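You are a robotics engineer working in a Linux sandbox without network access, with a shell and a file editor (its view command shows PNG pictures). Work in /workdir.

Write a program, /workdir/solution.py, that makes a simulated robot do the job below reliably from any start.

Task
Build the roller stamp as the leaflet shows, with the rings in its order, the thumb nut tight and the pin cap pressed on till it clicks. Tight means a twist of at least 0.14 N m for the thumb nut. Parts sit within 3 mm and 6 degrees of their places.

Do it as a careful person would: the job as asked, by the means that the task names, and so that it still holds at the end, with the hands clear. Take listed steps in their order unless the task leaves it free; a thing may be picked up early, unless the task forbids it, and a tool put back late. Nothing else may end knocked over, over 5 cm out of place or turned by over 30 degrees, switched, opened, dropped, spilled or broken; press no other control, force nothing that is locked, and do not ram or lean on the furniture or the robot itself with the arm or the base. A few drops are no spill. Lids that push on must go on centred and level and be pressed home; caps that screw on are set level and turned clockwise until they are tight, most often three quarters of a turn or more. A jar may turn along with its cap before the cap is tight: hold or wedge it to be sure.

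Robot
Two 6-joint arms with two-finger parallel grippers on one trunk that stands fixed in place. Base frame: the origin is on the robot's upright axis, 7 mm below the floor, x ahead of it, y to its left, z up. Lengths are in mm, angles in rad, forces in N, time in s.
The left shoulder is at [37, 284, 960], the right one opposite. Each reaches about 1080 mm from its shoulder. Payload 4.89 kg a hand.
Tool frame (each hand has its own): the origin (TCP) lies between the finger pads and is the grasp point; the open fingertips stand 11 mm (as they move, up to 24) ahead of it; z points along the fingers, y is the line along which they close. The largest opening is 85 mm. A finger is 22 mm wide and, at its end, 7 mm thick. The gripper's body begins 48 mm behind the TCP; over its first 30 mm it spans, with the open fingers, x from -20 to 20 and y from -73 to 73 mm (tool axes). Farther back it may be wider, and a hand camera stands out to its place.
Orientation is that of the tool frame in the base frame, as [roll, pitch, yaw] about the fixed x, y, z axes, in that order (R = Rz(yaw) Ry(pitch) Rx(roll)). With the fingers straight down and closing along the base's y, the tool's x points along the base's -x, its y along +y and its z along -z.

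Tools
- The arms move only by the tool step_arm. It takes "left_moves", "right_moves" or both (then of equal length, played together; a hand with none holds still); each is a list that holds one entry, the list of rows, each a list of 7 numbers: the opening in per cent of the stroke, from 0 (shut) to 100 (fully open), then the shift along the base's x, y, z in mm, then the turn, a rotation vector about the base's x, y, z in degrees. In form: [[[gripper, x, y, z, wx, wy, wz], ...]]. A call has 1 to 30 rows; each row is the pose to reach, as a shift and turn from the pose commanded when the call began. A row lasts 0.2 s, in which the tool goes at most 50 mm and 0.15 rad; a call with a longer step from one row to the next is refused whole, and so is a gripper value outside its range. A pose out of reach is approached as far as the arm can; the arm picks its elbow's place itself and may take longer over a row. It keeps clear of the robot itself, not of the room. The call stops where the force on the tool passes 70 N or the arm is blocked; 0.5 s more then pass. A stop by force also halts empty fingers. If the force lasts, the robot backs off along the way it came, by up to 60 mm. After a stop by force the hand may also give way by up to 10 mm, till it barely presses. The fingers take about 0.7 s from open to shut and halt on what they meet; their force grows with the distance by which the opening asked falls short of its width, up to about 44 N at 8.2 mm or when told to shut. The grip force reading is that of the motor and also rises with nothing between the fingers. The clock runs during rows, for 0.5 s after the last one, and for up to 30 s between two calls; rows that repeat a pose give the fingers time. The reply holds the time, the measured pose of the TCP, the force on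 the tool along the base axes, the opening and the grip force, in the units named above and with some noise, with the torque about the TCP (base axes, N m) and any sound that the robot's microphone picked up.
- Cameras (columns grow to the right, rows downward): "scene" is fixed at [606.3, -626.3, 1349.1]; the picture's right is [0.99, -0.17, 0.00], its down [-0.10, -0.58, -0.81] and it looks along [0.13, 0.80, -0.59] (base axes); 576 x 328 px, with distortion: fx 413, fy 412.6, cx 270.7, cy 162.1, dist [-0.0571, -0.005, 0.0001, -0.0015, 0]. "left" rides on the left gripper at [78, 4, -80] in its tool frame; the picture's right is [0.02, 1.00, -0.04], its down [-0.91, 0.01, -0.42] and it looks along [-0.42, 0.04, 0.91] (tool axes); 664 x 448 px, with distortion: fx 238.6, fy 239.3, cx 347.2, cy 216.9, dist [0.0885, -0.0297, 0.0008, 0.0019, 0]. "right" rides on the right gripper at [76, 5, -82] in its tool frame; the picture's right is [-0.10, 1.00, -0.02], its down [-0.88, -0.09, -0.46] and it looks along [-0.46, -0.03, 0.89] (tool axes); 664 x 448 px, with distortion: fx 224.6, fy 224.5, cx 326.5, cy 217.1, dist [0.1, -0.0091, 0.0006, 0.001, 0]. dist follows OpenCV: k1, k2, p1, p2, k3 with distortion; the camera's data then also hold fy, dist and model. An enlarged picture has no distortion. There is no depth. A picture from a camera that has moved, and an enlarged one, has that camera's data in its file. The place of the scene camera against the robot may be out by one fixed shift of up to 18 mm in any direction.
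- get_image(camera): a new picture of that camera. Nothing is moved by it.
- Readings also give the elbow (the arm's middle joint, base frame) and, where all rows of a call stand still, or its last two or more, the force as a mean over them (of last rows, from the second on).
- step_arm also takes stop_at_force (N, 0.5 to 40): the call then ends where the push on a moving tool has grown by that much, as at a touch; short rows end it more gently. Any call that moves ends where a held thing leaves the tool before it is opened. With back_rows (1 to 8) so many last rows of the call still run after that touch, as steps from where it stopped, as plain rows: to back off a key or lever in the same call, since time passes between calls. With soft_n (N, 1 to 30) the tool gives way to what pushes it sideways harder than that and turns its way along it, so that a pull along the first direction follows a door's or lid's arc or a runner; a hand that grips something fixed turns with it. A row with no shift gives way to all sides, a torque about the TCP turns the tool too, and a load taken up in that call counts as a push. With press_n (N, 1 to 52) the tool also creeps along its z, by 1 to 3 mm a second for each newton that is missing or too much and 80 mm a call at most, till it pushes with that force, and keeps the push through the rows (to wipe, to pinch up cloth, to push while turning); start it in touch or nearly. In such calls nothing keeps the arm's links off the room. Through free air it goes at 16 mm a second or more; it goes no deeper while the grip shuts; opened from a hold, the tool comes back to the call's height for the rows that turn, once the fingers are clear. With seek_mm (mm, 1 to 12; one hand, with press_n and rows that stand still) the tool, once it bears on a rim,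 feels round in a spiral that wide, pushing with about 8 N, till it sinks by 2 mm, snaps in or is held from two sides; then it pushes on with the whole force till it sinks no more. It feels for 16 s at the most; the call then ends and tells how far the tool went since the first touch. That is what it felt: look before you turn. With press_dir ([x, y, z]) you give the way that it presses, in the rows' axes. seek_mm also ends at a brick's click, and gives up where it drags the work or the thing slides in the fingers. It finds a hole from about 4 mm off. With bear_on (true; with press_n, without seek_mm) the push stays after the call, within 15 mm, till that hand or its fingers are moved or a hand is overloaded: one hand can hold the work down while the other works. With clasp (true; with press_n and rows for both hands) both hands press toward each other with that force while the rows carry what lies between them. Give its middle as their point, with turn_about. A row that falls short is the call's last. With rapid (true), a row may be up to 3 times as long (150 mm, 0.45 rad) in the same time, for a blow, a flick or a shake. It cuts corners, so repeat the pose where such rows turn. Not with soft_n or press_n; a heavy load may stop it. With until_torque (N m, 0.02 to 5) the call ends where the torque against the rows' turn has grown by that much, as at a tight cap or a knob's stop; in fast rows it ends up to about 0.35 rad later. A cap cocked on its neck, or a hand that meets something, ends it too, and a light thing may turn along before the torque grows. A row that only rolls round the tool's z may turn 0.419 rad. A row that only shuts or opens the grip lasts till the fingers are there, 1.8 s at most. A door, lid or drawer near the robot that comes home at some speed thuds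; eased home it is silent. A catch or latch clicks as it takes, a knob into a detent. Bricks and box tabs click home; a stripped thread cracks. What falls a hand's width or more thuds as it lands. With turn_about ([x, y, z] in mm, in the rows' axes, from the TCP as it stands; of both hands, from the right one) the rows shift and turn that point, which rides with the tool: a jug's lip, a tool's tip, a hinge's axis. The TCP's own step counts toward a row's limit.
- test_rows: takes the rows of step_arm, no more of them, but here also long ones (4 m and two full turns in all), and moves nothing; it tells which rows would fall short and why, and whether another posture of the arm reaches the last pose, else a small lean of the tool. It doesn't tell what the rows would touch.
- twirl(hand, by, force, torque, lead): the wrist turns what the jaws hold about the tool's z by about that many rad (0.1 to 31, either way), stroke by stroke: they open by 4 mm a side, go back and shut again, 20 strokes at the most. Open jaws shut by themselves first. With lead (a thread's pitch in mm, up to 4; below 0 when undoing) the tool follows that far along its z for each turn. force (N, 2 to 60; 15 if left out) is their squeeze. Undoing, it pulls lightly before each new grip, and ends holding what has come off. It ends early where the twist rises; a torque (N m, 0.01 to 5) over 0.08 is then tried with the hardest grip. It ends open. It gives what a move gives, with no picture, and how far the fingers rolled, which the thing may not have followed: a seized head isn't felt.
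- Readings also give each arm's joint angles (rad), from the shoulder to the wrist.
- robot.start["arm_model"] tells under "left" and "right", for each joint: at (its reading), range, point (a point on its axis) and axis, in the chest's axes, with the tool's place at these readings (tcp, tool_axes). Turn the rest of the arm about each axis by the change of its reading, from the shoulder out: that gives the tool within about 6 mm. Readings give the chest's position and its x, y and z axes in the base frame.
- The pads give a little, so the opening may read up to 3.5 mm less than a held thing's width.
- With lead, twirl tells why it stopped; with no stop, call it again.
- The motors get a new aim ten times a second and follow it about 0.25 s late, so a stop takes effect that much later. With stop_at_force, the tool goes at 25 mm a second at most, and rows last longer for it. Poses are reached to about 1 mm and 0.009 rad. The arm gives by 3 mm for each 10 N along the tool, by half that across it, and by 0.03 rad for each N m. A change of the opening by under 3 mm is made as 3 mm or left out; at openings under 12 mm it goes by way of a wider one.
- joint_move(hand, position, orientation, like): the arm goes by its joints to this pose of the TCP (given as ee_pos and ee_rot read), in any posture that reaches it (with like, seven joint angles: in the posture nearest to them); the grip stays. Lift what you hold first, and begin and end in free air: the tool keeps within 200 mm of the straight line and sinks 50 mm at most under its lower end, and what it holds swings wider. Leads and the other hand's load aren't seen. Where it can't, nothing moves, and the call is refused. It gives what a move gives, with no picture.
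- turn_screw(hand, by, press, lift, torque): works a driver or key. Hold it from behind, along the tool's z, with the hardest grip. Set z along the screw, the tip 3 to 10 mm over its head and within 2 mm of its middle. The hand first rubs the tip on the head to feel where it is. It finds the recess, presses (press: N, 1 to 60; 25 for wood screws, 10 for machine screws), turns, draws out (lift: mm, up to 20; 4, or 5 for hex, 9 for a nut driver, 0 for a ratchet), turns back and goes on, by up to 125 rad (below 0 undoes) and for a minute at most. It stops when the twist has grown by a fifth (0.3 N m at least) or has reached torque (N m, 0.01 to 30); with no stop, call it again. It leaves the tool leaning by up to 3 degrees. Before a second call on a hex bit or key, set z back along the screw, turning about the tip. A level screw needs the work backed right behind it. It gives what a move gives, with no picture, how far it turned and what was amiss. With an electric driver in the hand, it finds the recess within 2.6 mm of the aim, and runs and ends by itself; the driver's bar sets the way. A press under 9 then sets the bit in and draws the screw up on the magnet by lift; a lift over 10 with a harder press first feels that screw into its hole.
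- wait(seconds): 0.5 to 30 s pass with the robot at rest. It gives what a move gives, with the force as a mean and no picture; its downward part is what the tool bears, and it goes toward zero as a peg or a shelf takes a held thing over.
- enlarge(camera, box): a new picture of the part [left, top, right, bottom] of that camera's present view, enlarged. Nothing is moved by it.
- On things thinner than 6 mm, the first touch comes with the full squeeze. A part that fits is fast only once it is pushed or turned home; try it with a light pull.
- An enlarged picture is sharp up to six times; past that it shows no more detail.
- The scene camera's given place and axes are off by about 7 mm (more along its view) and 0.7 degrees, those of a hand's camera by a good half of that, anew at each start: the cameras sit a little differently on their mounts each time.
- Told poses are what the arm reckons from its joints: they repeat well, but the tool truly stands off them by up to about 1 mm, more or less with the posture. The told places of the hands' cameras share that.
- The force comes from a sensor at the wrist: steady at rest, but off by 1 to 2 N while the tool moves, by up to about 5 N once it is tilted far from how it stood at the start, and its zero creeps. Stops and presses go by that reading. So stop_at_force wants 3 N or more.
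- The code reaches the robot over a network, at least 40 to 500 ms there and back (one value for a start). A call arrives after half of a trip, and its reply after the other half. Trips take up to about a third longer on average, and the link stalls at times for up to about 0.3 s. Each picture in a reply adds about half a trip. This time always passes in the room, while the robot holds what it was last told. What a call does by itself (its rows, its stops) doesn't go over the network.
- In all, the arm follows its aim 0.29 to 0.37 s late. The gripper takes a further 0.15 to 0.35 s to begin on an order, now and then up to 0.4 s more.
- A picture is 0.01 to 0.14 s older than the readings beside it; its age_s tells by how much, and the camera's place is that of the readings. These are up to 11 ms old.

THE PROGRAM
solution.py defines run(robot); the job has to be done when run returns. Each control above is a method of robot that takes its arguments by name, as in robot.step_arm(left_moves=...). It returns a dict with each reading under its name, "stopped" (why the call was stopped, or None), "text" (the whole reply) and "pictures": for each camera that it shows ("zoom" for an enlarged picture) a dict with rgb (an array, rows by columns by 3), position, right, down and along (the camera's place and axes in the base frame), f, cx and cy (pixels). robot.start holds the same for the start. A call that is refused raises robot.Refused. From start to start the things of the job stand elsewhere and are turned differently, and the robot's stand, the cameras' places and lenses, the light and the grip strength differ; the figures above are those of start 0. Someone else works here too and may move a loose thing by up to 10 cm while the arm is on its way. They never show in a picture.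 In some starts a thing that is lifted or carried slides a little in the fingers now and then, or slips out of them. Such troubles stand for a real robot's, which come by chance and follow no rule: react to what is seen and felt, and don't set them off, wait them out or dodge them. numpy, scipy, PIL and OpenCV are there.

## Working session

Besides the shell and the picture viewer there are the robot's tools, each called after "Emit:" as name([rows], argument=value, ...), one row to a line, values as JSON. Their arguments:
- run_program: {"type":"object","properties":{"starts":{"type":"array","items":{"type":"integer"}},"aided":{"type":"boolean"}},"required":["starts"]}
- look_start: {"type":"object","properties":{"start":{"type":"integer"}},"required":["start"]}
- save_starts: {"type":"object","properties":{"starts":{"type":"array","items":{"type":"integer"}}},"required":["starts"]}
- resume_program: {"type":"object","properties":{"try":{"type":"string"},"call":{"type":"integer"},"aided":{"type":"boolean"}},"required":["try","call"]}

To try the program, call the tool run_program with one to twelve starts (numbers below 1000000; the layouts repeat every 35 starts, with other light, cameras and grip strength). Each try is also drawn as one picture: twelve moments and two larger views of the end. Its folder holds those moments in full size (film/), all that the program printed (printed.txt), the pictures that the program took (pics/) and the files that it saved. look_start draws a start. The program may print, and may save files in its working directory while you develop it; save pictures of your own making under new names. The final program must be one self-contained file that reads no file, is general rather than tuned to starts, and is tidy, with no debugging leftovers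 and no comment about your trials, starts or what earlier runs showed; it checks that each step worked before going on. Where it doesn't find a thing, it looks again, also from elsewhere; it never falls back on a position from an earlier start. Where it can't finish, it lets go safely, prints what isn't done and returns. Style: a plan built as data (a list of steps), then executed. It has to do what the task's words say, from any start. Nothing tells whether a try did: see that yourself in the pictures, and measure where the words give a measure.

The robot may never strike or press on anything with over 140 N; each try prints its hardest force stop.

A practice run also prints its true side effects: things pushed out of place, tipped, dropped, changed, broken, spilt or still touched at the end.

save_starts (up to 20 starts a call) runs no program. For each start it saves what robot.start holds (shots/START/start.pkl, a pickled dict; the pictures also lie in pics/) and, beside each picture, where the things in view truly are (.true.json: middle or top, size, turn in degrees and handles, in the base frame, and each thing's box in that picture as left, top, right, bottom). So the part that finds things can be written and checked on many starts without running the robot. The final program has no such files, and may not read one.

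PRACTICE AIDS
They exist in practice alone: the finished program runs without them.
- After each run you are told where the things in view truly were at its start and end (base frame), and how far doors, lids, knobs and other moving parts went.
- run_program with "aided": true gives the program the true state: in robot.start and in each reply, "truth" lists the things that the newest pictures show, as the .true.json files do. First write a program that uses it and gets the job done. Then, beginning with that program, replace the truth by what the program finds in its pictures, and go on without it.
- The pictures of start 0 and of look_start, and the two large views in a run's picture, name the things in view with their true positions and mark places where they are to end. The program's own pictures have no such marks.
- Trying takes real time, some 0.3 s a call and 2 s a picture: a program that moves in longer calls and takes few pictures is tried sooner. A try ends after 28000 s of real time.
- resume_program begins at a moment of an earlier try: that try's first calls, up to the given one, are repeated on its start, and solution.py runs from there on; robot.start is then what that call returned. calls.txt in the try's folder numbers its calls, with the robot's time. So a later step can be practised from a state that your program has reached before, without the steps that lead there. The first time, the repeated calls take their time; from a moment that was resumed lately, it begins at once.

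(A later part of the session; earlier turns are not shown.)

```bash
cd /workdir && ls && cat build.sh && wc -l src/* dev/* && cat src/10_geometry* src/20_camera* src/30_hand*
```

```text
a.txt
b.txt
base0.py
build.sh
dev
ed.py
lg.sh
lib.py
ls.sh
m1.png
m2.png
mkresume.py
mont.py
o1.txt
o2.txt
off.py
pics
runs
shots
solution.py
src
src_v1
start0
t_cal.py
t_col.py
t_col2.py
t_dims.py
t_geom.py
t_geom2.py
t_kin.py
t_leaf.py
t_light.py
t_pad.py
t_stray.py
t_stray0.py
t_surv.py
truth.py
vf.py
#!/bin/bash
cd /workdir; cat src/*.py "$@" > solution.py; python -c "import ast;ast.parse(open('solution.py').read())"; cat src/*.py > lib.py
    94 src/10_geometry.py
    93 src/20_camera.py
   144 src/30_hand.py
   200 src/40_shapes.py
    88 src/45_parts.py
   159 src/50_fit.py
   171 src/60_survey.py
    53 src/62_strays.py
    41 src/65_leaflet.py
   100 src/70_room.py
   234 src/80_bench.py
   134 src/82_handling.py
   113 src/84_building.py
    99 src/86_fastening.py
    65 src/90_plan.py
    43 dev/collect.py
    19 dev/collect2.py
    29 dev/drop.py
    21 dev/exp1.py
    12 dev/exp2.py
    48 dev/old_parts.py
     3 dev/p.py
    25 dev/pads.py
    24 dev/rec.py
    34 dev/show.py
     2 dev/state.py
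   102 dev/trace.py
  2150 total
"""Builds the roller stamp that the leaflet shows.

The hand cameras find the parts and read the order of the rings.  The job is then laid out as a
list of steps, and each step is carried out and checked before the next one begins.
Lengths are in mm, angles in degrees unless a name says otherwise, poses are 4 x 4 matrices.
"""
import collections
import copy
import functools
import itertools
from dataclasses import dataclass, replace
from typing import Callable

import cv2
import numpy as np
from scipy import ndimage
from scipy.optimize import least_squares
from scipy.spatial import ConvexHull
from scipy.spatial.transform import Rotation

UP = np.array([0.0, 0.0, 1.0])
FINGERS_DOWN = np.diag([-1.0, 1.0, -1.0])


class Setback(Exception):
    """A step did not work this time; it may be tried again."""


# ---------------------------------------------------------------------------------- geometry


def pose_of(position=(0, 0, 0), axes=None):
    pose = np.eye(4)
    pose[:3, 3] = position
    if axes is not None:
        pose[:3, :3] = axes
    return pose


def turn(vector):
    """The rotation matrix of a rotation vector."""
    return cv2.Rodrigues(np.radians(np.asarray(vector, float)))[0]


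def turn_vector(axes):
    return Rotation.from_matrix(axes).as_rotvec(degrees=True)


def spin(angle):
    return turn([0, 0, angle])


def apply(pose, points):
    return np.asarray(points, float) @ pose[:3, :3].T + pose[:3, 3]


def inverse(pose):
    return pose_of(-pose[:3, 3] @ pose[:3, :3], pose[:3, :3].T)


def shifted(pose, shift):
    return pose_of(pose[:3, 3] + shift, pose[:3, :3])


def at_height(pose, z):
    return shifted(pose, UP * (z - pose[2, 3]))


def nudged(pose, change):
    """The pose after a shift and a turn about its own origin, both given in the outer axes."""
    return pose_of(pose[:3, 3] + change[:3], turn(change[3:6]) @ pose[:3, :3])


def unit(vectors):
    return vectors / np.maximum(np.linalg.norm(vectors, axis=-1, keepdims=True), 1e-9)


def wrap(angle, period=360.0):
    return (angle + period / 2) % period - period / 2


def heading(vector):
    return np.degrees(np.arctan2(vector[1], vector[0]))


def swing(start, end):
    """The shortest rotation vector that takes one direction to another."""
    normal = np.cross(start, end)
    return unit(normal) * np.degrees(np.arctan2(np.linalg.norm(normal), np.dot(start, end)))


def tool_axes(yaw=0.0, tilt=0.0):
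    """Fingers down and turned by yaw; a tilt above zero swings them away from the camera's side."""
    return spin(yaw) @ turn([0, -tilt, 0]) @ FINGERS_DOWN


# ----------------------------------------------------------------------------------- cameras


def camera_pose(picture):
    axes = np.column_stack([picture["right"], picture["down"], picture["along"]])
    return pose_of(picture["position"], Rotation.from_matrix(axes).as_matrix())


class Lens:
    """Maps points in a camera's frame to its pixels."""

    def __init__(self, picture):
        self.focal = np.array([picture["f"], picture.get("fy", picture["f"])], float)
        self.centre = np.array([picture["cx"], picture["cy"]], float)
        self.dist = np.array(picture.get("dist", np.zeros(5)), float)
        self.size = np.array(picture["rgb"].shape[1::-1])

    def project(self, points):
        depth = np.maximum(points[..., 2], 0.1 * np.hypot(points[..., 0], points[..., 1]) + 1e-6)
        x, y = points[..., 0] / depth, points[..., 1] / depth
        if self.dist.any():
            k1, k2, p1, p2, k3 = self.dist
            r2 = np.minimum(x * x + y * y, 2.6)
            gain = 1 + r2 * (k1 + r2 * (k2 + r2 * k3))
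            x, y = x * gain + 2 * p1 * x * y + p2 * (r2 + 2 * x * x), y * gain + 2 * p2 * x * y + p1 * (r2 + 2 * y * y)
        return np.stack([x, y], -1) * self.focal + self.centre

    def rays(self, pixels):
        flat = (np.asarray(pixels, float).reshape(-1, 1, 2) - self.centre) / self.focal
        flat = cv2.undistortPoints(flat, np.eye(3), self.dist)[:, 0]
        return unit(np.column_stack([flat, np.ones(len(flat))]))

    def covers(self, pixels, margin=0.0):
        return np.all((pixels >= margin) & (pixels <= self.size - 1 - margin), axis=-1)


class View:
    """A picture of a hand camera, with the state of that hand when it was taken."""

    def __init__(self, picture, hand):
        self.hand = hand
        self.lens = Lens(picture)
        self.told = camera_pose(picture)
        self.tool = self.told @ inverse(hand.mount)
        self.gripper = Thing(gripper_shape(round(hand.opening)), self.tool)
        self.held = [hand.load.at(self.tool @ hand.load.pose)] if hand.load else []
        self.rgb = cv2.GaussianBlur(np.asarray(picture["rgb"], np.float32), (0, 0), 0.8)
        self.colours, self.shades = None, None  # by name: which pixels have a colour, and how markedly

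    @property
    def pose(self):
        return self.told @ self.hand.correction

    @property
    def eye(self):
        return self.pose[:3, 3]

    def in_tool_frame(self):
        """The same picture, for measuring what the hand holds."""
        view = copy.copy(self)
        view.told, view.tool, view.gripper, view.held = self.hand.mount, np.eye(4), self.gripper.at(np.eye(4)), []
        return view

    def project(self, points):
        return self.lens.project(apply(inverse(self.pose), points))

    def rays(self, pixels):
        return self.lens.rays(pixels) @ self.pose[:3, :3].T

    def on_level(self, pixels, z):
        rays = self.rays(pixels)
        return self.eye + rays * ((z - self.eye[2]) / np.minimum(rays[:, 2:], -1e-3))

    def pixels_per_mm(self, point):
        return self.lens.focal[0] / max(apply(inverse(self.pose), point)[2], 1.0)

    def silhouette(self, things, grow=0, within=np.inf):
        """The pixels that the things cover, grown by so many pixels; pieces farther off than `within` are left out."""
        mask = np.zeros(self.lens.size[::-1], np.uint8)
        for thing in things:
            for solid in thing.shape.solids:
                points = apply(inverse(self.pose), thing.world(solid))
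                if points[:, 2].min() > 1 and np.linalg.norm(points.mean(0)) < within:
                    hull = cv2.convexHull(np.round(8 * self.lens.project(points)).astype(np.int32))
                    cv2.fillConvexPoly(mask, hull, 1, shift=3)
        return cv2.dilate(mask, np.ones((2 * grow + 1,) * 2, np.uint8)) > 0


def sample(image, pixels):
    """The image's values at a two-dimensional array of pixel positions."""
    return cv2.remap(image, pixels.astype(np.float32), None, cv2.INTER_LINEAR, borderMode=cv2.BORDER_REPLICATE)


# ------------------------------------------------------------------------------------- hands

STROKE = 85.0
FINE = 0.6  # as near as the arm can be brought to a pose
UPPER_ARM, FOREARM, WRIST_OFFSET, WRIST_LINK, TOOL_LENGTH = 425.0, 392.0, 134.0, 100.0, 242.0
LONGEST_STRETCH = UPPER_ARM + FOREARM - 25.0
WIDEST_ROLL = 165.0


def fingertip(opening):
    """How far the fingertips stand ahead of the TCP: they swing on links as the jaws close."""
    return np.sqrt(57.1 ** 2 - (opening / 2 - 5.7) ** 2) - 32.7


class Hand:
    """One arm with its gripper and its camera."""

    def __init__(self, robot, side):
        self.robot, self.side = robot, side
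        self.sign = 1.0 if side == "left" else -1.0
        self.clicked = False  # whether a click was heard since the hand last took a part
        self.read(robot.start)
        self.grip = min(self.opening, STROKE)
        self.shoulder = np.add(robot.start["chest position"], robot.start["arm_model"][side]["point"][0])
        picture = robot.start["pictures"][side]
        self.lens = Lens(picture)
        self.mount = inverse(self.pose) @ camera_pose(picture)
        self.correction = np.eye(4)
        self.load = None  # the part in the fingers, in the tool frame

    def read(self, reply):
        axes = Rotation.from_euler("xyz", reply[self.side + "_ee_rot"]).as_matrix()
        self.pose = pose_of(reply[self.side + "_ee_pos"], axes)
        self.twist = float(reply[self.side + "_wrist_torque"][2])
        self.opening = float(reply[self.side + "_gripper_width"])
        self.clicked |= any(word in str(reply.get("heard")) for word in ("snap", "click"))
        return reply

    @property
    def grips(self):
        """Whether something keeps the fingers from closing as far as they were told."""
        return self.opening > self.grip + 2

    # what the arm can reach

    def bearing(self, pose):
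        """The heading of the arm's plane when the tool is at this pose."""
        wrist = pose[:3, 3] - TOOL_LENGTH * pose[:3, 2] - self.shoulder
        return heading(wrist) + self.sign * np.degrees(np.arcsin(WRIST_OFFSET / np.hypot(*wrist[:2])))

    def wrist(self, pose):
        """The wrist's two joints when the tool is at this pose, and the normal of the arm's plane."""
        across = spin(self.bearing(pose))[:, 1]
        outer = pose[:3, 3] - TOOL_LENGTH * pose[:3, 2]
        return outer, outer - WRIST_LINK * unit(np.cross(pose[:3, 2], across)), across

    def posture(self, pose):
        """How far the arm is stretched at this pose, and how far its last joint is rolled."""
        outer, inner, across = self.wrist(pose)
        arm = inner - self.shoulder
        return np.linalg.norm(arm - (arm @ across) * across), heading((inner - outer) @ pose[:3, :3])

    def bulk(self, pose, opening):
        """Points all over the gripper, the camera and the underside of the wrist."""
        points = np.vstack([gripper_shape(round(opening)).surface, CAMERA_SHAPE.surface])
        joints = [joint + ring_of(radius, -60) for joint in self.wrist(pose)[:2] for radius in (20, 40, 60)]
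        return np.vstack([apply(pose, points), *joints])

    def distance(self, points):
        return np.linalg.norm((points - self.shoulder)[..., :2], axis=-1)

    def reaches(self, *poses):
        return all(stretch < LONGEST_STRETCH and abs(roll) < WIDEST_ROLL for stretch, roll in map(self.posture, poses))

    # moving

    def play(self, rows, **options):
        """Plays rows of shifts and turns with the present grip."""
        rows = [[100.0 * self.grip / STROKE, *map(float, row)] for row in rows]
        return self.read(self.robot.step_arm(**{self.side + "_moves": [rows]}, **options))

    def lean_and_yaw(self, pose):
        """The tool's lean from upright and its yaw, counted so that the wrist can turn through it."""
        lean = swing(-UP, pose[:3, 2])
        bearing = self.bearing(pose)
        return np.append(lean, bearing + wrap(heading(turn(-lean) @ -pose[:3, 0]) - bearing))

    def way(self, goal, stride):
        """Evenly spaced poses on the straight way to a goal."""
        shift = goal[:3, 3] - self.pose[:3, 3]
        first, last = self.lean_and_yaw(self.pose), self.lean_and_yaw(goal)
        angle = np.linalg.norm((last - first)[:3]) + abs((last - first)[3])
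        count = int(max(np.linalg.norm(shift) / stride, angle / 7.5)) + 1
        return [pose_of(self.pose[:3, 3] + step, turn(between[:3]) @ tool_axes(between[3]))
                for step, between in zip(np.linspace(0, shift, count + 1)[1:], np.linspace(first, last, count + 1)[1:])]

    def row_to(self, pose):
        return np.append(pose[:3, 3] - self.pose[:3, 3], turn_vector(pose[:3, :3] @ self.pose[:3, :3].T))

    def move(self, goal, within=2.0, stride=40.0):
        """Goes straight to a pose, and makes up for a miss of more than `within` mm or degrees."""
        for _ in range(3):
            if np.abs(self.row_to(goal)).max() < within:
                return
            way = self.way(goal, stride)
            for first in range(0, len(way), 21):
                stopped = self.play([self.row_to(pose) for pose in way[first:first + 21]])["stopped"]
                if stopped:
                    raise Setback(f"the {self.side} hand was stopped: {stopped}")
        if np.abs(self.row_to(goal)).max() > 4 * within:
            raise Setback(f"the {self.side} hand fell short")

    def lower(self, depth, force, stride=4.0):
        """Goes straight down, and tells whether something stopped it with about that force."""
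        count = min(int(depth / stride) + 1, 30)
        rows = [[0, 0, -depth * row / count, 0, 0, 0] for row in range(1, count + 1)]
        return bool(self.play(rows, stop_at_force=force)["stopped"])

    def press(self, force, seconds, **options):
        """Creeps straight down until it pushes with the force, and goes on pushing."""
        return self.play([np.zeros(6)] * min(round(5 * seconds), 30), press_n=force, press_dir=[0, 0, -1], **options)

        self.grip = float(np.clip(opening, 0, STROKE))
        return self.play([np.zeros(6)] * 3)

    def rest(self, seconds=0.5):
        return self.read(self.robot.wait(seconds=seconds))

    # looking

    def look(self):
        return View(self.robot.get_image(camera=self.side)["pictures"][self.side], self)

    def look_at(self, points):
        """An enlarged picture that takes in these points."""
        pixels = self.lens.project(apply(inverse(self.pose @ self.mount @ self.correction), points))
        low, high = np.clip([pixels.min(0), pixels.max(0)], 0, self.lens.size)
        half = self.lens.size / 2 * max(*((high - low) / self.lens.size), 1 / 6)
        middle = np.clip((low + high) / 2, half, self.lens.size - half)
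        box = [int(round(value)) for value in (*(middle - half), *(middle + half))]
        return View(self.robot.enlarge(camera=self.side, box=box)["pictures"]["zoom"], self)
```

```bash
cd /workdir && cat src/40_shapes* src/45_parts* src/50_fit*
```

```text
# ------------------------------------------------------------------------------------ shapes


def ring_of(radius, z, x=0.0, count=24):
    angles = np.arange(count) * 2 * np.pi / count
    return np.column_stack([x + radius * np.cos(angles), radius * np.sin(angles), np.full(count, z)])


def hexagon(flats, z):
    return ring_of(flats / np.sqrt(3), z, count=6)


def box(xs, ys, zs):
    return np.array(list(itertools.product(xs, ys, zs)), float)


class Shape:
    """A part at its nominal size: convex solids that take up room, and the edges that a camera sees."""

    def __init__(self):
        self.solids, self.planes, self.rods = [], [], []
        self.points, self.tangents = np.zeros((0, 3)), np.zeros((0, 3))

    @property
    def corners(self):
        return np.vstack(self.solids)

    def surface(self):
        """Points all over the solids, about 3 mm apart."""
        points = []
        for a, b, c in np.vstack([solid[ConvexHull(solid).simplices] for solid in self.solids]):
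            count = int(np.linalg.norm([a - b, b - c, c - a], axis=1).max() / 3) + 1
            i, j = np.triu_indices(count + 1)
            points.append(a + np.outer(i / count, b - a) + np.outer(1 - j / count, c - a))
        points = np.vstack([self.corners, *points])
        return points[np.unique(np.round(points / 3), axis=0, return_index=True)[1]]

    def add(self, other, pose):
        """Takes in another shape that stands at this pose."""
        for solid in other.solids:
            self.solid(apply(pose, solid))
        for radius, start, end in other.rods:
            self.rod(radius, apply(pose, start), apply(pose, end))
        return self.edge(apply(pose, other.points), other.tangents @ pose[:3, :3].T)

    def solid(self, *corners):
        self.solids.append(np.vstack(corners))
        self.planes.append(np.unique(ConvexHull(self.solids[-1]).equations.round(5), axis=0))
        return self

    def edge(self, points, tangents):
        self.points = np.vstack([self.points, points])
        self.tangents = np.vstack([self.tangents, unit(np.broadcast_to(tangents, points.shape))])
        return self

    def line(self, start, end):
        start, end = np.array(start, float), np.array(end, float)
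        parts = np.linspace(0.12, 0.88, 6 + int(np.linalg.norm(end - start) / 3))[:, None]
        return self.edge(start + parts * (end - start), end - start)

    def outline(self, corners):
        for start, end in zip(corners, np.roll(corners, 1, axis=0)):
            self.line(start, end)
        return self

    def circle(self, radius, z, x=0.0, arc=(0, 180)):
        points = ring_of(radius, 0, count=24 + int(2 * radius))
        angles = np.abs(heading(points.T))
        points = points[(angles >= arc[0]) & (angles <= arc[1])]
        return self.edge(points + [x, 0, z], np.cross(UP, points))

    def rod(self, radius, start, end):
        self.rods.append((radius, np.array(start, float), np.array(end, float)))
        return self

    def cylinder(self, radius, bottom, top, x=0.0):
        return self.rod(radius, (x, 0, bottom), (x, 0, top)).solid(ring_of(radius, bottom, x), ring_of(radius, top, x))

    def drum(self, radius, bottom, top):
        return self.cylinder(radius, bottom, top).circle(radius, bottom).circle(radius, top)

    def edges(self, eye):
        """Points and tangents of all edges, with the outlines of the round walls as seen from `eye`."""
        points, tangents = [self.points], [self.tangents]
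        for radius, start, end in self.rods:
            length, axis = np.linalg.norm(end - start), unit(end - start)
            away = eye - start - axis * ((eye - start) @ axis)
            near = radius / np.linalg.norm(away)
            middles = start + np.outer(np.linspace(1, length - 1, 2 + int(length / 2)), axis)
            for side in (1, -1) if near < 0.6 else ():
                points.append(middles + near * (near * away + side * np.sqrt(1 - near ** 2) * np.cross(axis, away)))
                tangents.append(np.tile(axis, (len(middles), 1)))
        return np.vstack(points), np.vstack(tangents)

    def hides(self, points, eye, margin):
        """Which of the points lie behind this shape, grown by the margin."""
        hidden = np.zeros(len(points), bool)
        for planes in self.planes:
            outside = points @ planes[:, :3].T + planes[:, 3] - margin
            rate = (eye - points) @ planes[:, :3].T
            rate[np.abs(rate) < 1e-9] = 1e-9
            enter = np.where(rate < 0, -outside / rate, 0).max(1)
            leave = np.where(rate > 0, -outside / rate, 1).min(1)
            hidden |= enter < leave
        return hidden


@dataclass
class Thing:
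    """A shape of some size at some pose."""
    shape: Shape
    pose: np.ndarray
    scale: float = 1.0

    @property
    def position(self):
        return self.pose[:3, 3]

    @property
    def corners(self):
        return self.world(self.shape.corners)

    @property
    def surface(self):
        return self.world(self.shape.surface)

    @property
    def yaw(self):
        return heading(self.pose[:3, 0])

    @property
    def middle(self):
        return self.world((self.shape.corners.min(0) + self.shape.corners.max(0)) / 2)

    @property
    def tilt(self):
        return np.degrees(np.arccos(np.clip(self.pose[2, 2], -1, 1)))

    @property
    def size(self):
        return np.ptp(self.shape.corners, axis=0).max() * self.scale

    def at(self, pose):
        return replace(self, pose=pose)

    def centred(self, middle, axes):
        """The same thing with its middle at that point."""
        turned = self.at(pose_of(axes=axes))
        return self.at(shifted(turned.pose, middle - turned.middle))

    def reversed(self):
        return self.centred(self.middle, self.pose[:3, :3] * (1, -1, -1))

    def world(self, points):
        return apply(self.pose, np.asarray(points, float) * self.scale)

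    def local(self, points):
        return apply(inverse(self.pose), points) / self.scale

    def hides(self, points, eye, margin):
        return self.shape.hides(self.local(points), self.local(eye), margin)

    def contains(self, points):
        points = self.local(points)
        return np.any([(points @ planes[:, :3].T + planes[:, 3]).max(1) < 0 for planes in self.shape.planes], axis=0)


@functools.cache
def gripper_shape(opening):
    """Fingers, links and palm, in the tool frame."""
    shape, tip, gap = Shape(), fingertip(opening), opening / 2
    for side in np.array([[1, 1, 1], [1, -1, 1]]):
        shape.solid(side * box((-11, 11), (gap, gap + 7), (tip - 38, tip - 8)), side * box((-9, 9), (gap, gap + 7), (tip,)))
        shape.solid(side * box((-7, 7), (gap + 3, gap + 14), (tip - 45, tip - 6)))
        shape.solid(side * box((-19.5, 19.5), (gap + 1, gap + 14), (tip - 50, tip - 37)),
                    side * box((-19.5, 19.5), (6, 19), (-83, -70)))
        shape.solid(side * box((-13.5, 13.5), (gap + 8, gap + 32), (tip - 57, tip - 43)),
                    side * box((-13.5, 13.5), (30, 60 + opening / 9), (-88, -62 - opening / 5)))
    shape.solid(box((-15, 15), (-20, 20), (-48,)), box((-15, 15), (-42, 42), (-66, -95)))
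    shape.solid(ring_of(43, -90), ring_of(43, -200))
    return shape.solid(box((-54, -30), (-20, 20), (-117, -78)))


CAMERA_SHAPE = Shape().solid(box((60, 104), (-22, 22), (-116, -78)))


def pads_shape(opening):
    """The sharp edges of the two finger pads that the hand's own camera sees."""
    shape, tip, gap = Shape(), fingertip(opening), opening / 2 + 0.22
    rubber, back, heel, taper = gap + 1.56, gap + 6.64, tip - 37.55, tip - 8
    lines = [((11, rubber, heel), (11, rubber, taper)), ((11, back, heel), (11, back, taper)),
             ((11, rubber, heel), (11, back, heel)), ((8.55, gap, tip), (8.55, back, tip)),
             ((-11, gap, heel), (-11, gap, taper)), ((-8.55, gap, tip), (8.55, gap, tip)),
             ((-11, gap, heel), (-11, rubber, heel)), ((-11, gap, heel), (11, gap, heel))]
    for side, (start, end) in itertools.product(np.array([[1, 1, 1], [1, -1, 1]]), lines):
        shape.line(side * start, side * end)
    return shape


# --------------------------------------------------------------------------- the kit's parts

AXLE, PIN = 0.0, 37.6  # where the two posts stand along the handle
POST_TOP = {AXLE: 75.0, PIN: 64.5}
PLATE_TOP, FLANGE_TOP, RING_HEIGHT = 7.0, 3.5, 11.0
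POST_FOOT, DISC_SEAT, THREAD_START, NUT_SEAT, CAP_SEAT = 8.0, 56.0, 70.5, 64.5, 59.0  # heights at which parts come to rest


def handle_shape():
    """The origin lies under the axle; x points from the grip to the pin."""
    shape = Shape().solid(*(ring_of(radius, z, x) for radius, x in ((27, AXLE), (13, PIN)) for z in (0, PLATE_TOP)))
    shape.circle(27, PLATE_TOP, arc=(68, 158)).circle(13, PLATE_TOP, PIN, arc=(0, 68))
    for side in (1, -1):
        outward = spin(side * 68.1)[:, 0]
        shape.line(27 * outward + (AXLE, 0, PLATE_TOP), 13 * outward + (PIN, 0, PLATE_TOP))
        shape.line((-41, 9 * side, PLATE_TOP), (-26, 9 * side, PLATE_TOP))
        shape.rod(4, (-107, 9 * side, 12), (-46, 9 * side, 12))
    for x, radius, bottom, top in ((AXLE, 4, PLATE_TOP, 63.5), (AXLE, 3, 65, 74), (PIN, 3, PLATE_TOP, 63.5)):
        shape.cylinder(radius, bottom, top, x).circle(radius, top, x)
    for x, top in POST_TOP.items():
        shape.solid(ring_of(3, top - 1, x), ring_of(2, top, x)).circle(2, top, x)
    rounding = 4 * unit(box((-1, 0, 1), (-1, 0, 1), (-1, 0, 1)))
    shape.solid(*(corner + rounding for corner in box((-108, -45), (-9, 9), (4, 12))))
    return shape.rod(4, (-108, -8, 12), (-108, 8, 12)).solid(box((-42, -20), (-9, 9), (0, PLATE_TOP)))


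def hub_shape():
    shape = Shape().drum(20, 0.2, FLANGE_TOP - 0.2).solid(hexagon(18, FLANGE_TOP), hexagon(18, 46), ring_of(7, 48))
    for foot, head in zip(hexagon(18, FLANGE_TOP), hexagon(18, 46)):
        shape.line(foot, head - 10 * UP).line(head - 10 * UP, head)
    return shape.outline(hexagon(18, 46)).circle(4.3, 48)


def ring_shape():
    return Shape().drum(24, 0, RING_HEIGHT).outline(hexagon(18.6, RING_HEIGHT)).outline(hexagon(18.6, 0))


def disc_shape():
    return Shape().drum(20, 0.3, 7.7)


def nut_shape():
    return Shape().drum(12.8, 4.1, 13.7).circle(3.35, 14).drum(7, 0, 4.1).circle(3.35, 0)


def roller_shape():
    return Shape().drum(12, 3.2, 46.9).drum(7, 46.9, 49.8).drum(7, 0.2, 3.2)


def cap_shape():
    return Shape().drum(7.5, 0, 11.7).circle(7.5, 8.3).solid(ring_of(7.5, 11.7), ring_of(4.8, 14)).circle(4, 0)


def faces(count, first=0):
    """Directions evenly spread round a part's axis."""
    return ring_of(1, 0, count=count) @ spin(first).T


@dataclass(frozen=True)
class Kind:
    """What has to be known of a part to find and to hold it."""
    shape: Shape
    colour: str
    width: float  # between the pads
    hold: tuple  # the point by which it is held
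    depth: float  # how far the fingertips reach past that point
    faces: np.ndarray  # directions in which the pads may close on it
    period: int = 0  # the turn after which it looks the same, 0 for a round part
    reversible: bool = False  # whether it is the same either way up

    def by_its_ends(self):
        length = self.shape.corners[:, 2].max()
        return replace(self, width=length, hold=(0, 0, length / 2), faces=np.array([UP, -UP]))


RING_COLOURS = ("red", "blue", "yellow", "green")
KINDS = {
    "handle": Kind(handle_shape(), "grey", 26, (-58, 0, 8), 5, faces(2, 90), period=360),
    **{colour + " ring": Kind(ring_shape(), colour, 48.8, (0, 0, 5.5), 2, faces(18, 10), period=60, reversible=True)
       for colour in RING_COLOURS},
    "hub": Kind(hub_shape(), "white", 18, (0, 0, 33), 8, faces(6, 30), period=60),
    "side disc": Kind(disc_shape(), "white", 40, (0, 0, 4), 2, faces(24), reversible=True),
    "ink roller": Kind(roller_shape(), "dark", 24, (0, 0, 35), 7, faces(24), reversible=True),
    "thumb nut": Kind(nut_shape(), "yellow", 25.6, (0, 0, 9), 5, faces(24)),
    "pin cap": Kind(cap_shape(), "dark", 15, (0, 0, 7), 4.5, faces(24)),
}


# ------------------------------------------------------------------ fitting shapes to pictures

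CLEAR_EDGE = 4.0  # grey levels a pixel


@dataclass
class Edges:
    """Points on a thing's visible edges (in its own frame), their pixels in a view and the normals there."""
    view: View
    points: np.ndarray
    pixels: np.ndarray
    normals: np.ndarray
    weights: np.ndarray = None

    def misfit(self, thing):
        return np.sum((self.view.project(thing.world(self.points)) - self.pixels) * self.normals, axis=1)


def expected_edges(view, thing, others=()):
    points, tangents = thing.shape.edges(thing.local(view.eye))
    world = thing.world(points)
    pixels = view.project(world)
    along = unit(view.project(thing.world(points + 0.1 * tangents)) - pixels)
    seen = view.lens.covers(pixels, 4) & ~thing.hides(world, view.eye, -0.15)
    for other in (*others, view.gripper, *view.held) if thing.shape.solids else ():
        seen &= ~other.hides(world, view.eye, 0.8)
    return Edges(view, points[seen], pixels[seen], along[seen][:, ::-1] * [1, -1])


def edge_strength(edges, reach):
    """For each point, how sharply the colour changes along its normal, out to `reach` pixels either way."""
    offsets = np.arange(-reach - 1, reach + 1.25, 0.5)
    across = edges.pixels[:, None] + offsets[:, None] * edges.normals[:, None]
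    along = (edges.normals[:, ::-1] * [1, -1])[:, None]
    profile = np.mean([sample(edges.view.rgb, across + step * along) for step in (-1.5, 0, 1.5)], axis=0)
    return offsets[2:-2], np.linalg.norm(profile[:, 4:] - profile[:, :-4], axis=2) / 2


def found_edges(view, thing, reach, others=()):
    """Moves each expected edge point to the picture's nearest strong edge within `reach` pixels."""
    edges = expected_edges(view, thing, others)
    if not len(edges.points):
        return replace(edges, weights=np.zeros(0))
    offsets, strength = edge_strength(edges, np.ceil(reach))
    before, here, after = strength[:, :-2], strength[:, 1:-1], strength[:, 2:]
    appeal = np.sqrt(here) * ((here >= before) & (here > after)) * np.exp(-(offsets[1:-1] / reach) ** 2)
    best = np.arange(len(here)), appeal.argmax(1)
    bend = np.maximum(2 * here[best] - before[best] - after[best], 1e-6)
    offset = offsets[1:-1][best[1]] + np.clip(0.25 * (after[best] - before[best]) / bend, -0.5, 0.5)
    weights = np.clip((here[best] - 1.0) / CLEAR_EDGE, 0, 1) * (appeal[best] > 0)
    return replace(edges, pixels=edges.pixels + offset[:, None] * edges.normals, weights=weights)


def softened(misfit, width):
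    """Residuals whose squares grow only slowly beyond the width, so that stray edges count little."""
    return np.sign(misfit) * width * np.sqrt(np.log1p((misfit / width) ** 2))


def refine(views, thing, slack, others=(), reach=2.0):
    """Fits a thing's pose to the views; `slack` says how far its place, turn and size (per cent) may be out."""
    slack = np.asarray(slack, float)
    free = np.flatnonzero(slack)

    def changed(values):
        change = np.zeros(7)
        change[free] = values
        return Thing(thing.shape, nudged(thing.pose, change), thing.scale * (1 + change[6] / 100))

    def residuals(values, matches, width):
        moved = changed(values)
        misfits = [softened(edges.misfit(moved), width) * edges.weights / 2 for edges in matches]
        return np.concatenate([*misfits, values / slack[free]])

    values = np.zeros(len(free))
    for stage in reach * np.array([1, 0.6, 0.35, 0.2, 0.1]):
        reaches = [max(stage * view.pixels_per_mm(thing.position), 2.5) for view in views]
        matches = [found_edges(view, changed(values), pixels, others) for view, pixels in zip(views, reaches)]
        values = least_squares(residuals, values, args=(matches, np.mean(reaches) / 4), max_nfev=12).x
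    return changed(values)


def support(views, thing, others=()):
    """The share of the thing's expected edges that the views do show."""
    matches = [found_edges(view, thing, 4.0, others) for view in views]
    hits = [edges.weights * (np.abs(edges.misfit(thing)) < 1.0 + 0.15 * edges.view.pixels_per_mm(thing.position))
            for edges in matches]
    return np.concatenate(hits).sum() / max(sum(map(len, hits)), 30)


def best_fit(view, starts, slack, others=(), reach=2.0):
    """Fits a thing from each of several starts; gives the best fit and its support."""
    fits = [refine([view], start, slack, others, reach) for start in starts]
    return max(((fit, support([view], fit, others)) for fit in fits), key=lambda entry: entry[1])


class EdgeDirections:
    """A view's edges, shrunk and softened, for trying a shape in many places at once."""

    def __init__(self, view, shrink=1.0):
        self.shrink = min(shrink, 1.0)
        small = cv2.resize(view.rgb, None, fx=self.shrink, fy=self.shrink, interpolation=cv2.INTER_AREA)
        small = cv2.GaussianBlur(small, (0, 0), 0.8)
        dx, dy = (cv2.Sobel(small, cv2.CV_32F, *order, scale=1 / 8) for order in ((1, 0), (0, 1)))
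        power = (dx * dx + dy * dy).sum(2) + CLEAR_EDGE ** 2
        self.doubled = np.pad(((dx + 1j * dy) ** 2).sum(2) / power, 1)

    def agreement(self, pixels, normals):
        """Near 1 where the view has an edge with that normal, 0 where it has none, -1 where it has one across."""
        cells = np.clip((pixels + 0.5) * self.shrink + 1, 0, np.array(self.doubled.shape[::-1]) - 1).astype(int)
        return (self.doubled[cells[..., 1], cells[..., 0]] * (normals[..., 0] - 1j * normals[..., 1]) ** 2).real


def placements(view, things, radius, step, others=()):
    """Each thing after the level shift (within the radius) that best lays its edges on the view's; the best come first."""
    density, scored = view.pixels_per_mm(things[0].position), []
    directions = EdgeDirections(view, 1 / step / density)
    steps = np.arange(-radius * density, radius * density, 1 / directions.shrink)
    shifts = np.stack(np.meshgrid(steps, steps), -1).reshape(-1, 2)
    for thing in things:
        edges = expected_edges(view, thing, others)
        if len(edges.points) >= 10:
            score = directions.agreement(edges.pixels + shifts[:, None], edges.normals).mean(1)
            middle = thing.world(edges.points.mean(0))
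            found = view.on_level(view.project(middle) + shifts[score.argmax()], middle[2])[0]
            scored.append((score.max(), thing.at(shifted(thing.pose, found - middle))))
    return [thing for _, thing in sorted(scored, key=lambda entry: -entry[0])] or things


def search(view, thing, radius, yaws=(0,), others=()):
    """The thing after the level shift and the turn about its own axis that fit the view best."""
    turned = [thing.at(thing.pose @ pose_of(axes=spin(yaw))) for yaw in yaws]
    return placements(view, turned, radius, 0.5, others)[0]


def calibrate(hand):
    """Finds how the camera truly sits on the hand, from where it sees the open finger pads."""
    hand.correction = np.eye(4)
    shape = pads_shape(hand.opening)
    margins = box((-9, 9), (-9, 9), (0,))
    views = [hand.look_at(apply(hand.pose, (half[:, None] + margins).reshape(-1, 3))) for half in np.split(shape.points, 2)]
    for view in views:
        view.rgb = 255 * (view.rgb / 255) ** 0.6
        view.told, view.tool = views[0].told, views[0].tool
    told = Thing(shape, views[0].tool)
    shifts = box(*[np.arange(-14, 14.1, 0.7)] * 3)
    shifts = shifts[np.linalg.norm(shifts, axis=1) < 16]
    score = 0
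    for view in views:
        edges, directions = expected_edges(view, told), EdgeDirections(view, 2.0 / view.pixels_per_mm(told.position))
        for point, normal in zip(told.world(edges.points), edges.normals):
            score = score + directions.agreement(view.project(point + shifts), normal)
    fits = [refine(views, told.at(shifted(told.pose, shift)), (8, 8, 8, 1, 1, 1), reach=0.8)
            for shift in shifts[np.argsort(-score)[:5]]]
    seen = max(fits, key=lambda fit: support(views, fit))
    quality = support(views, seen)
    hand.correction = inverse(views[0].told) @ told.pose @ inverse(seen.pose) @ views[0].told
    return quality
```

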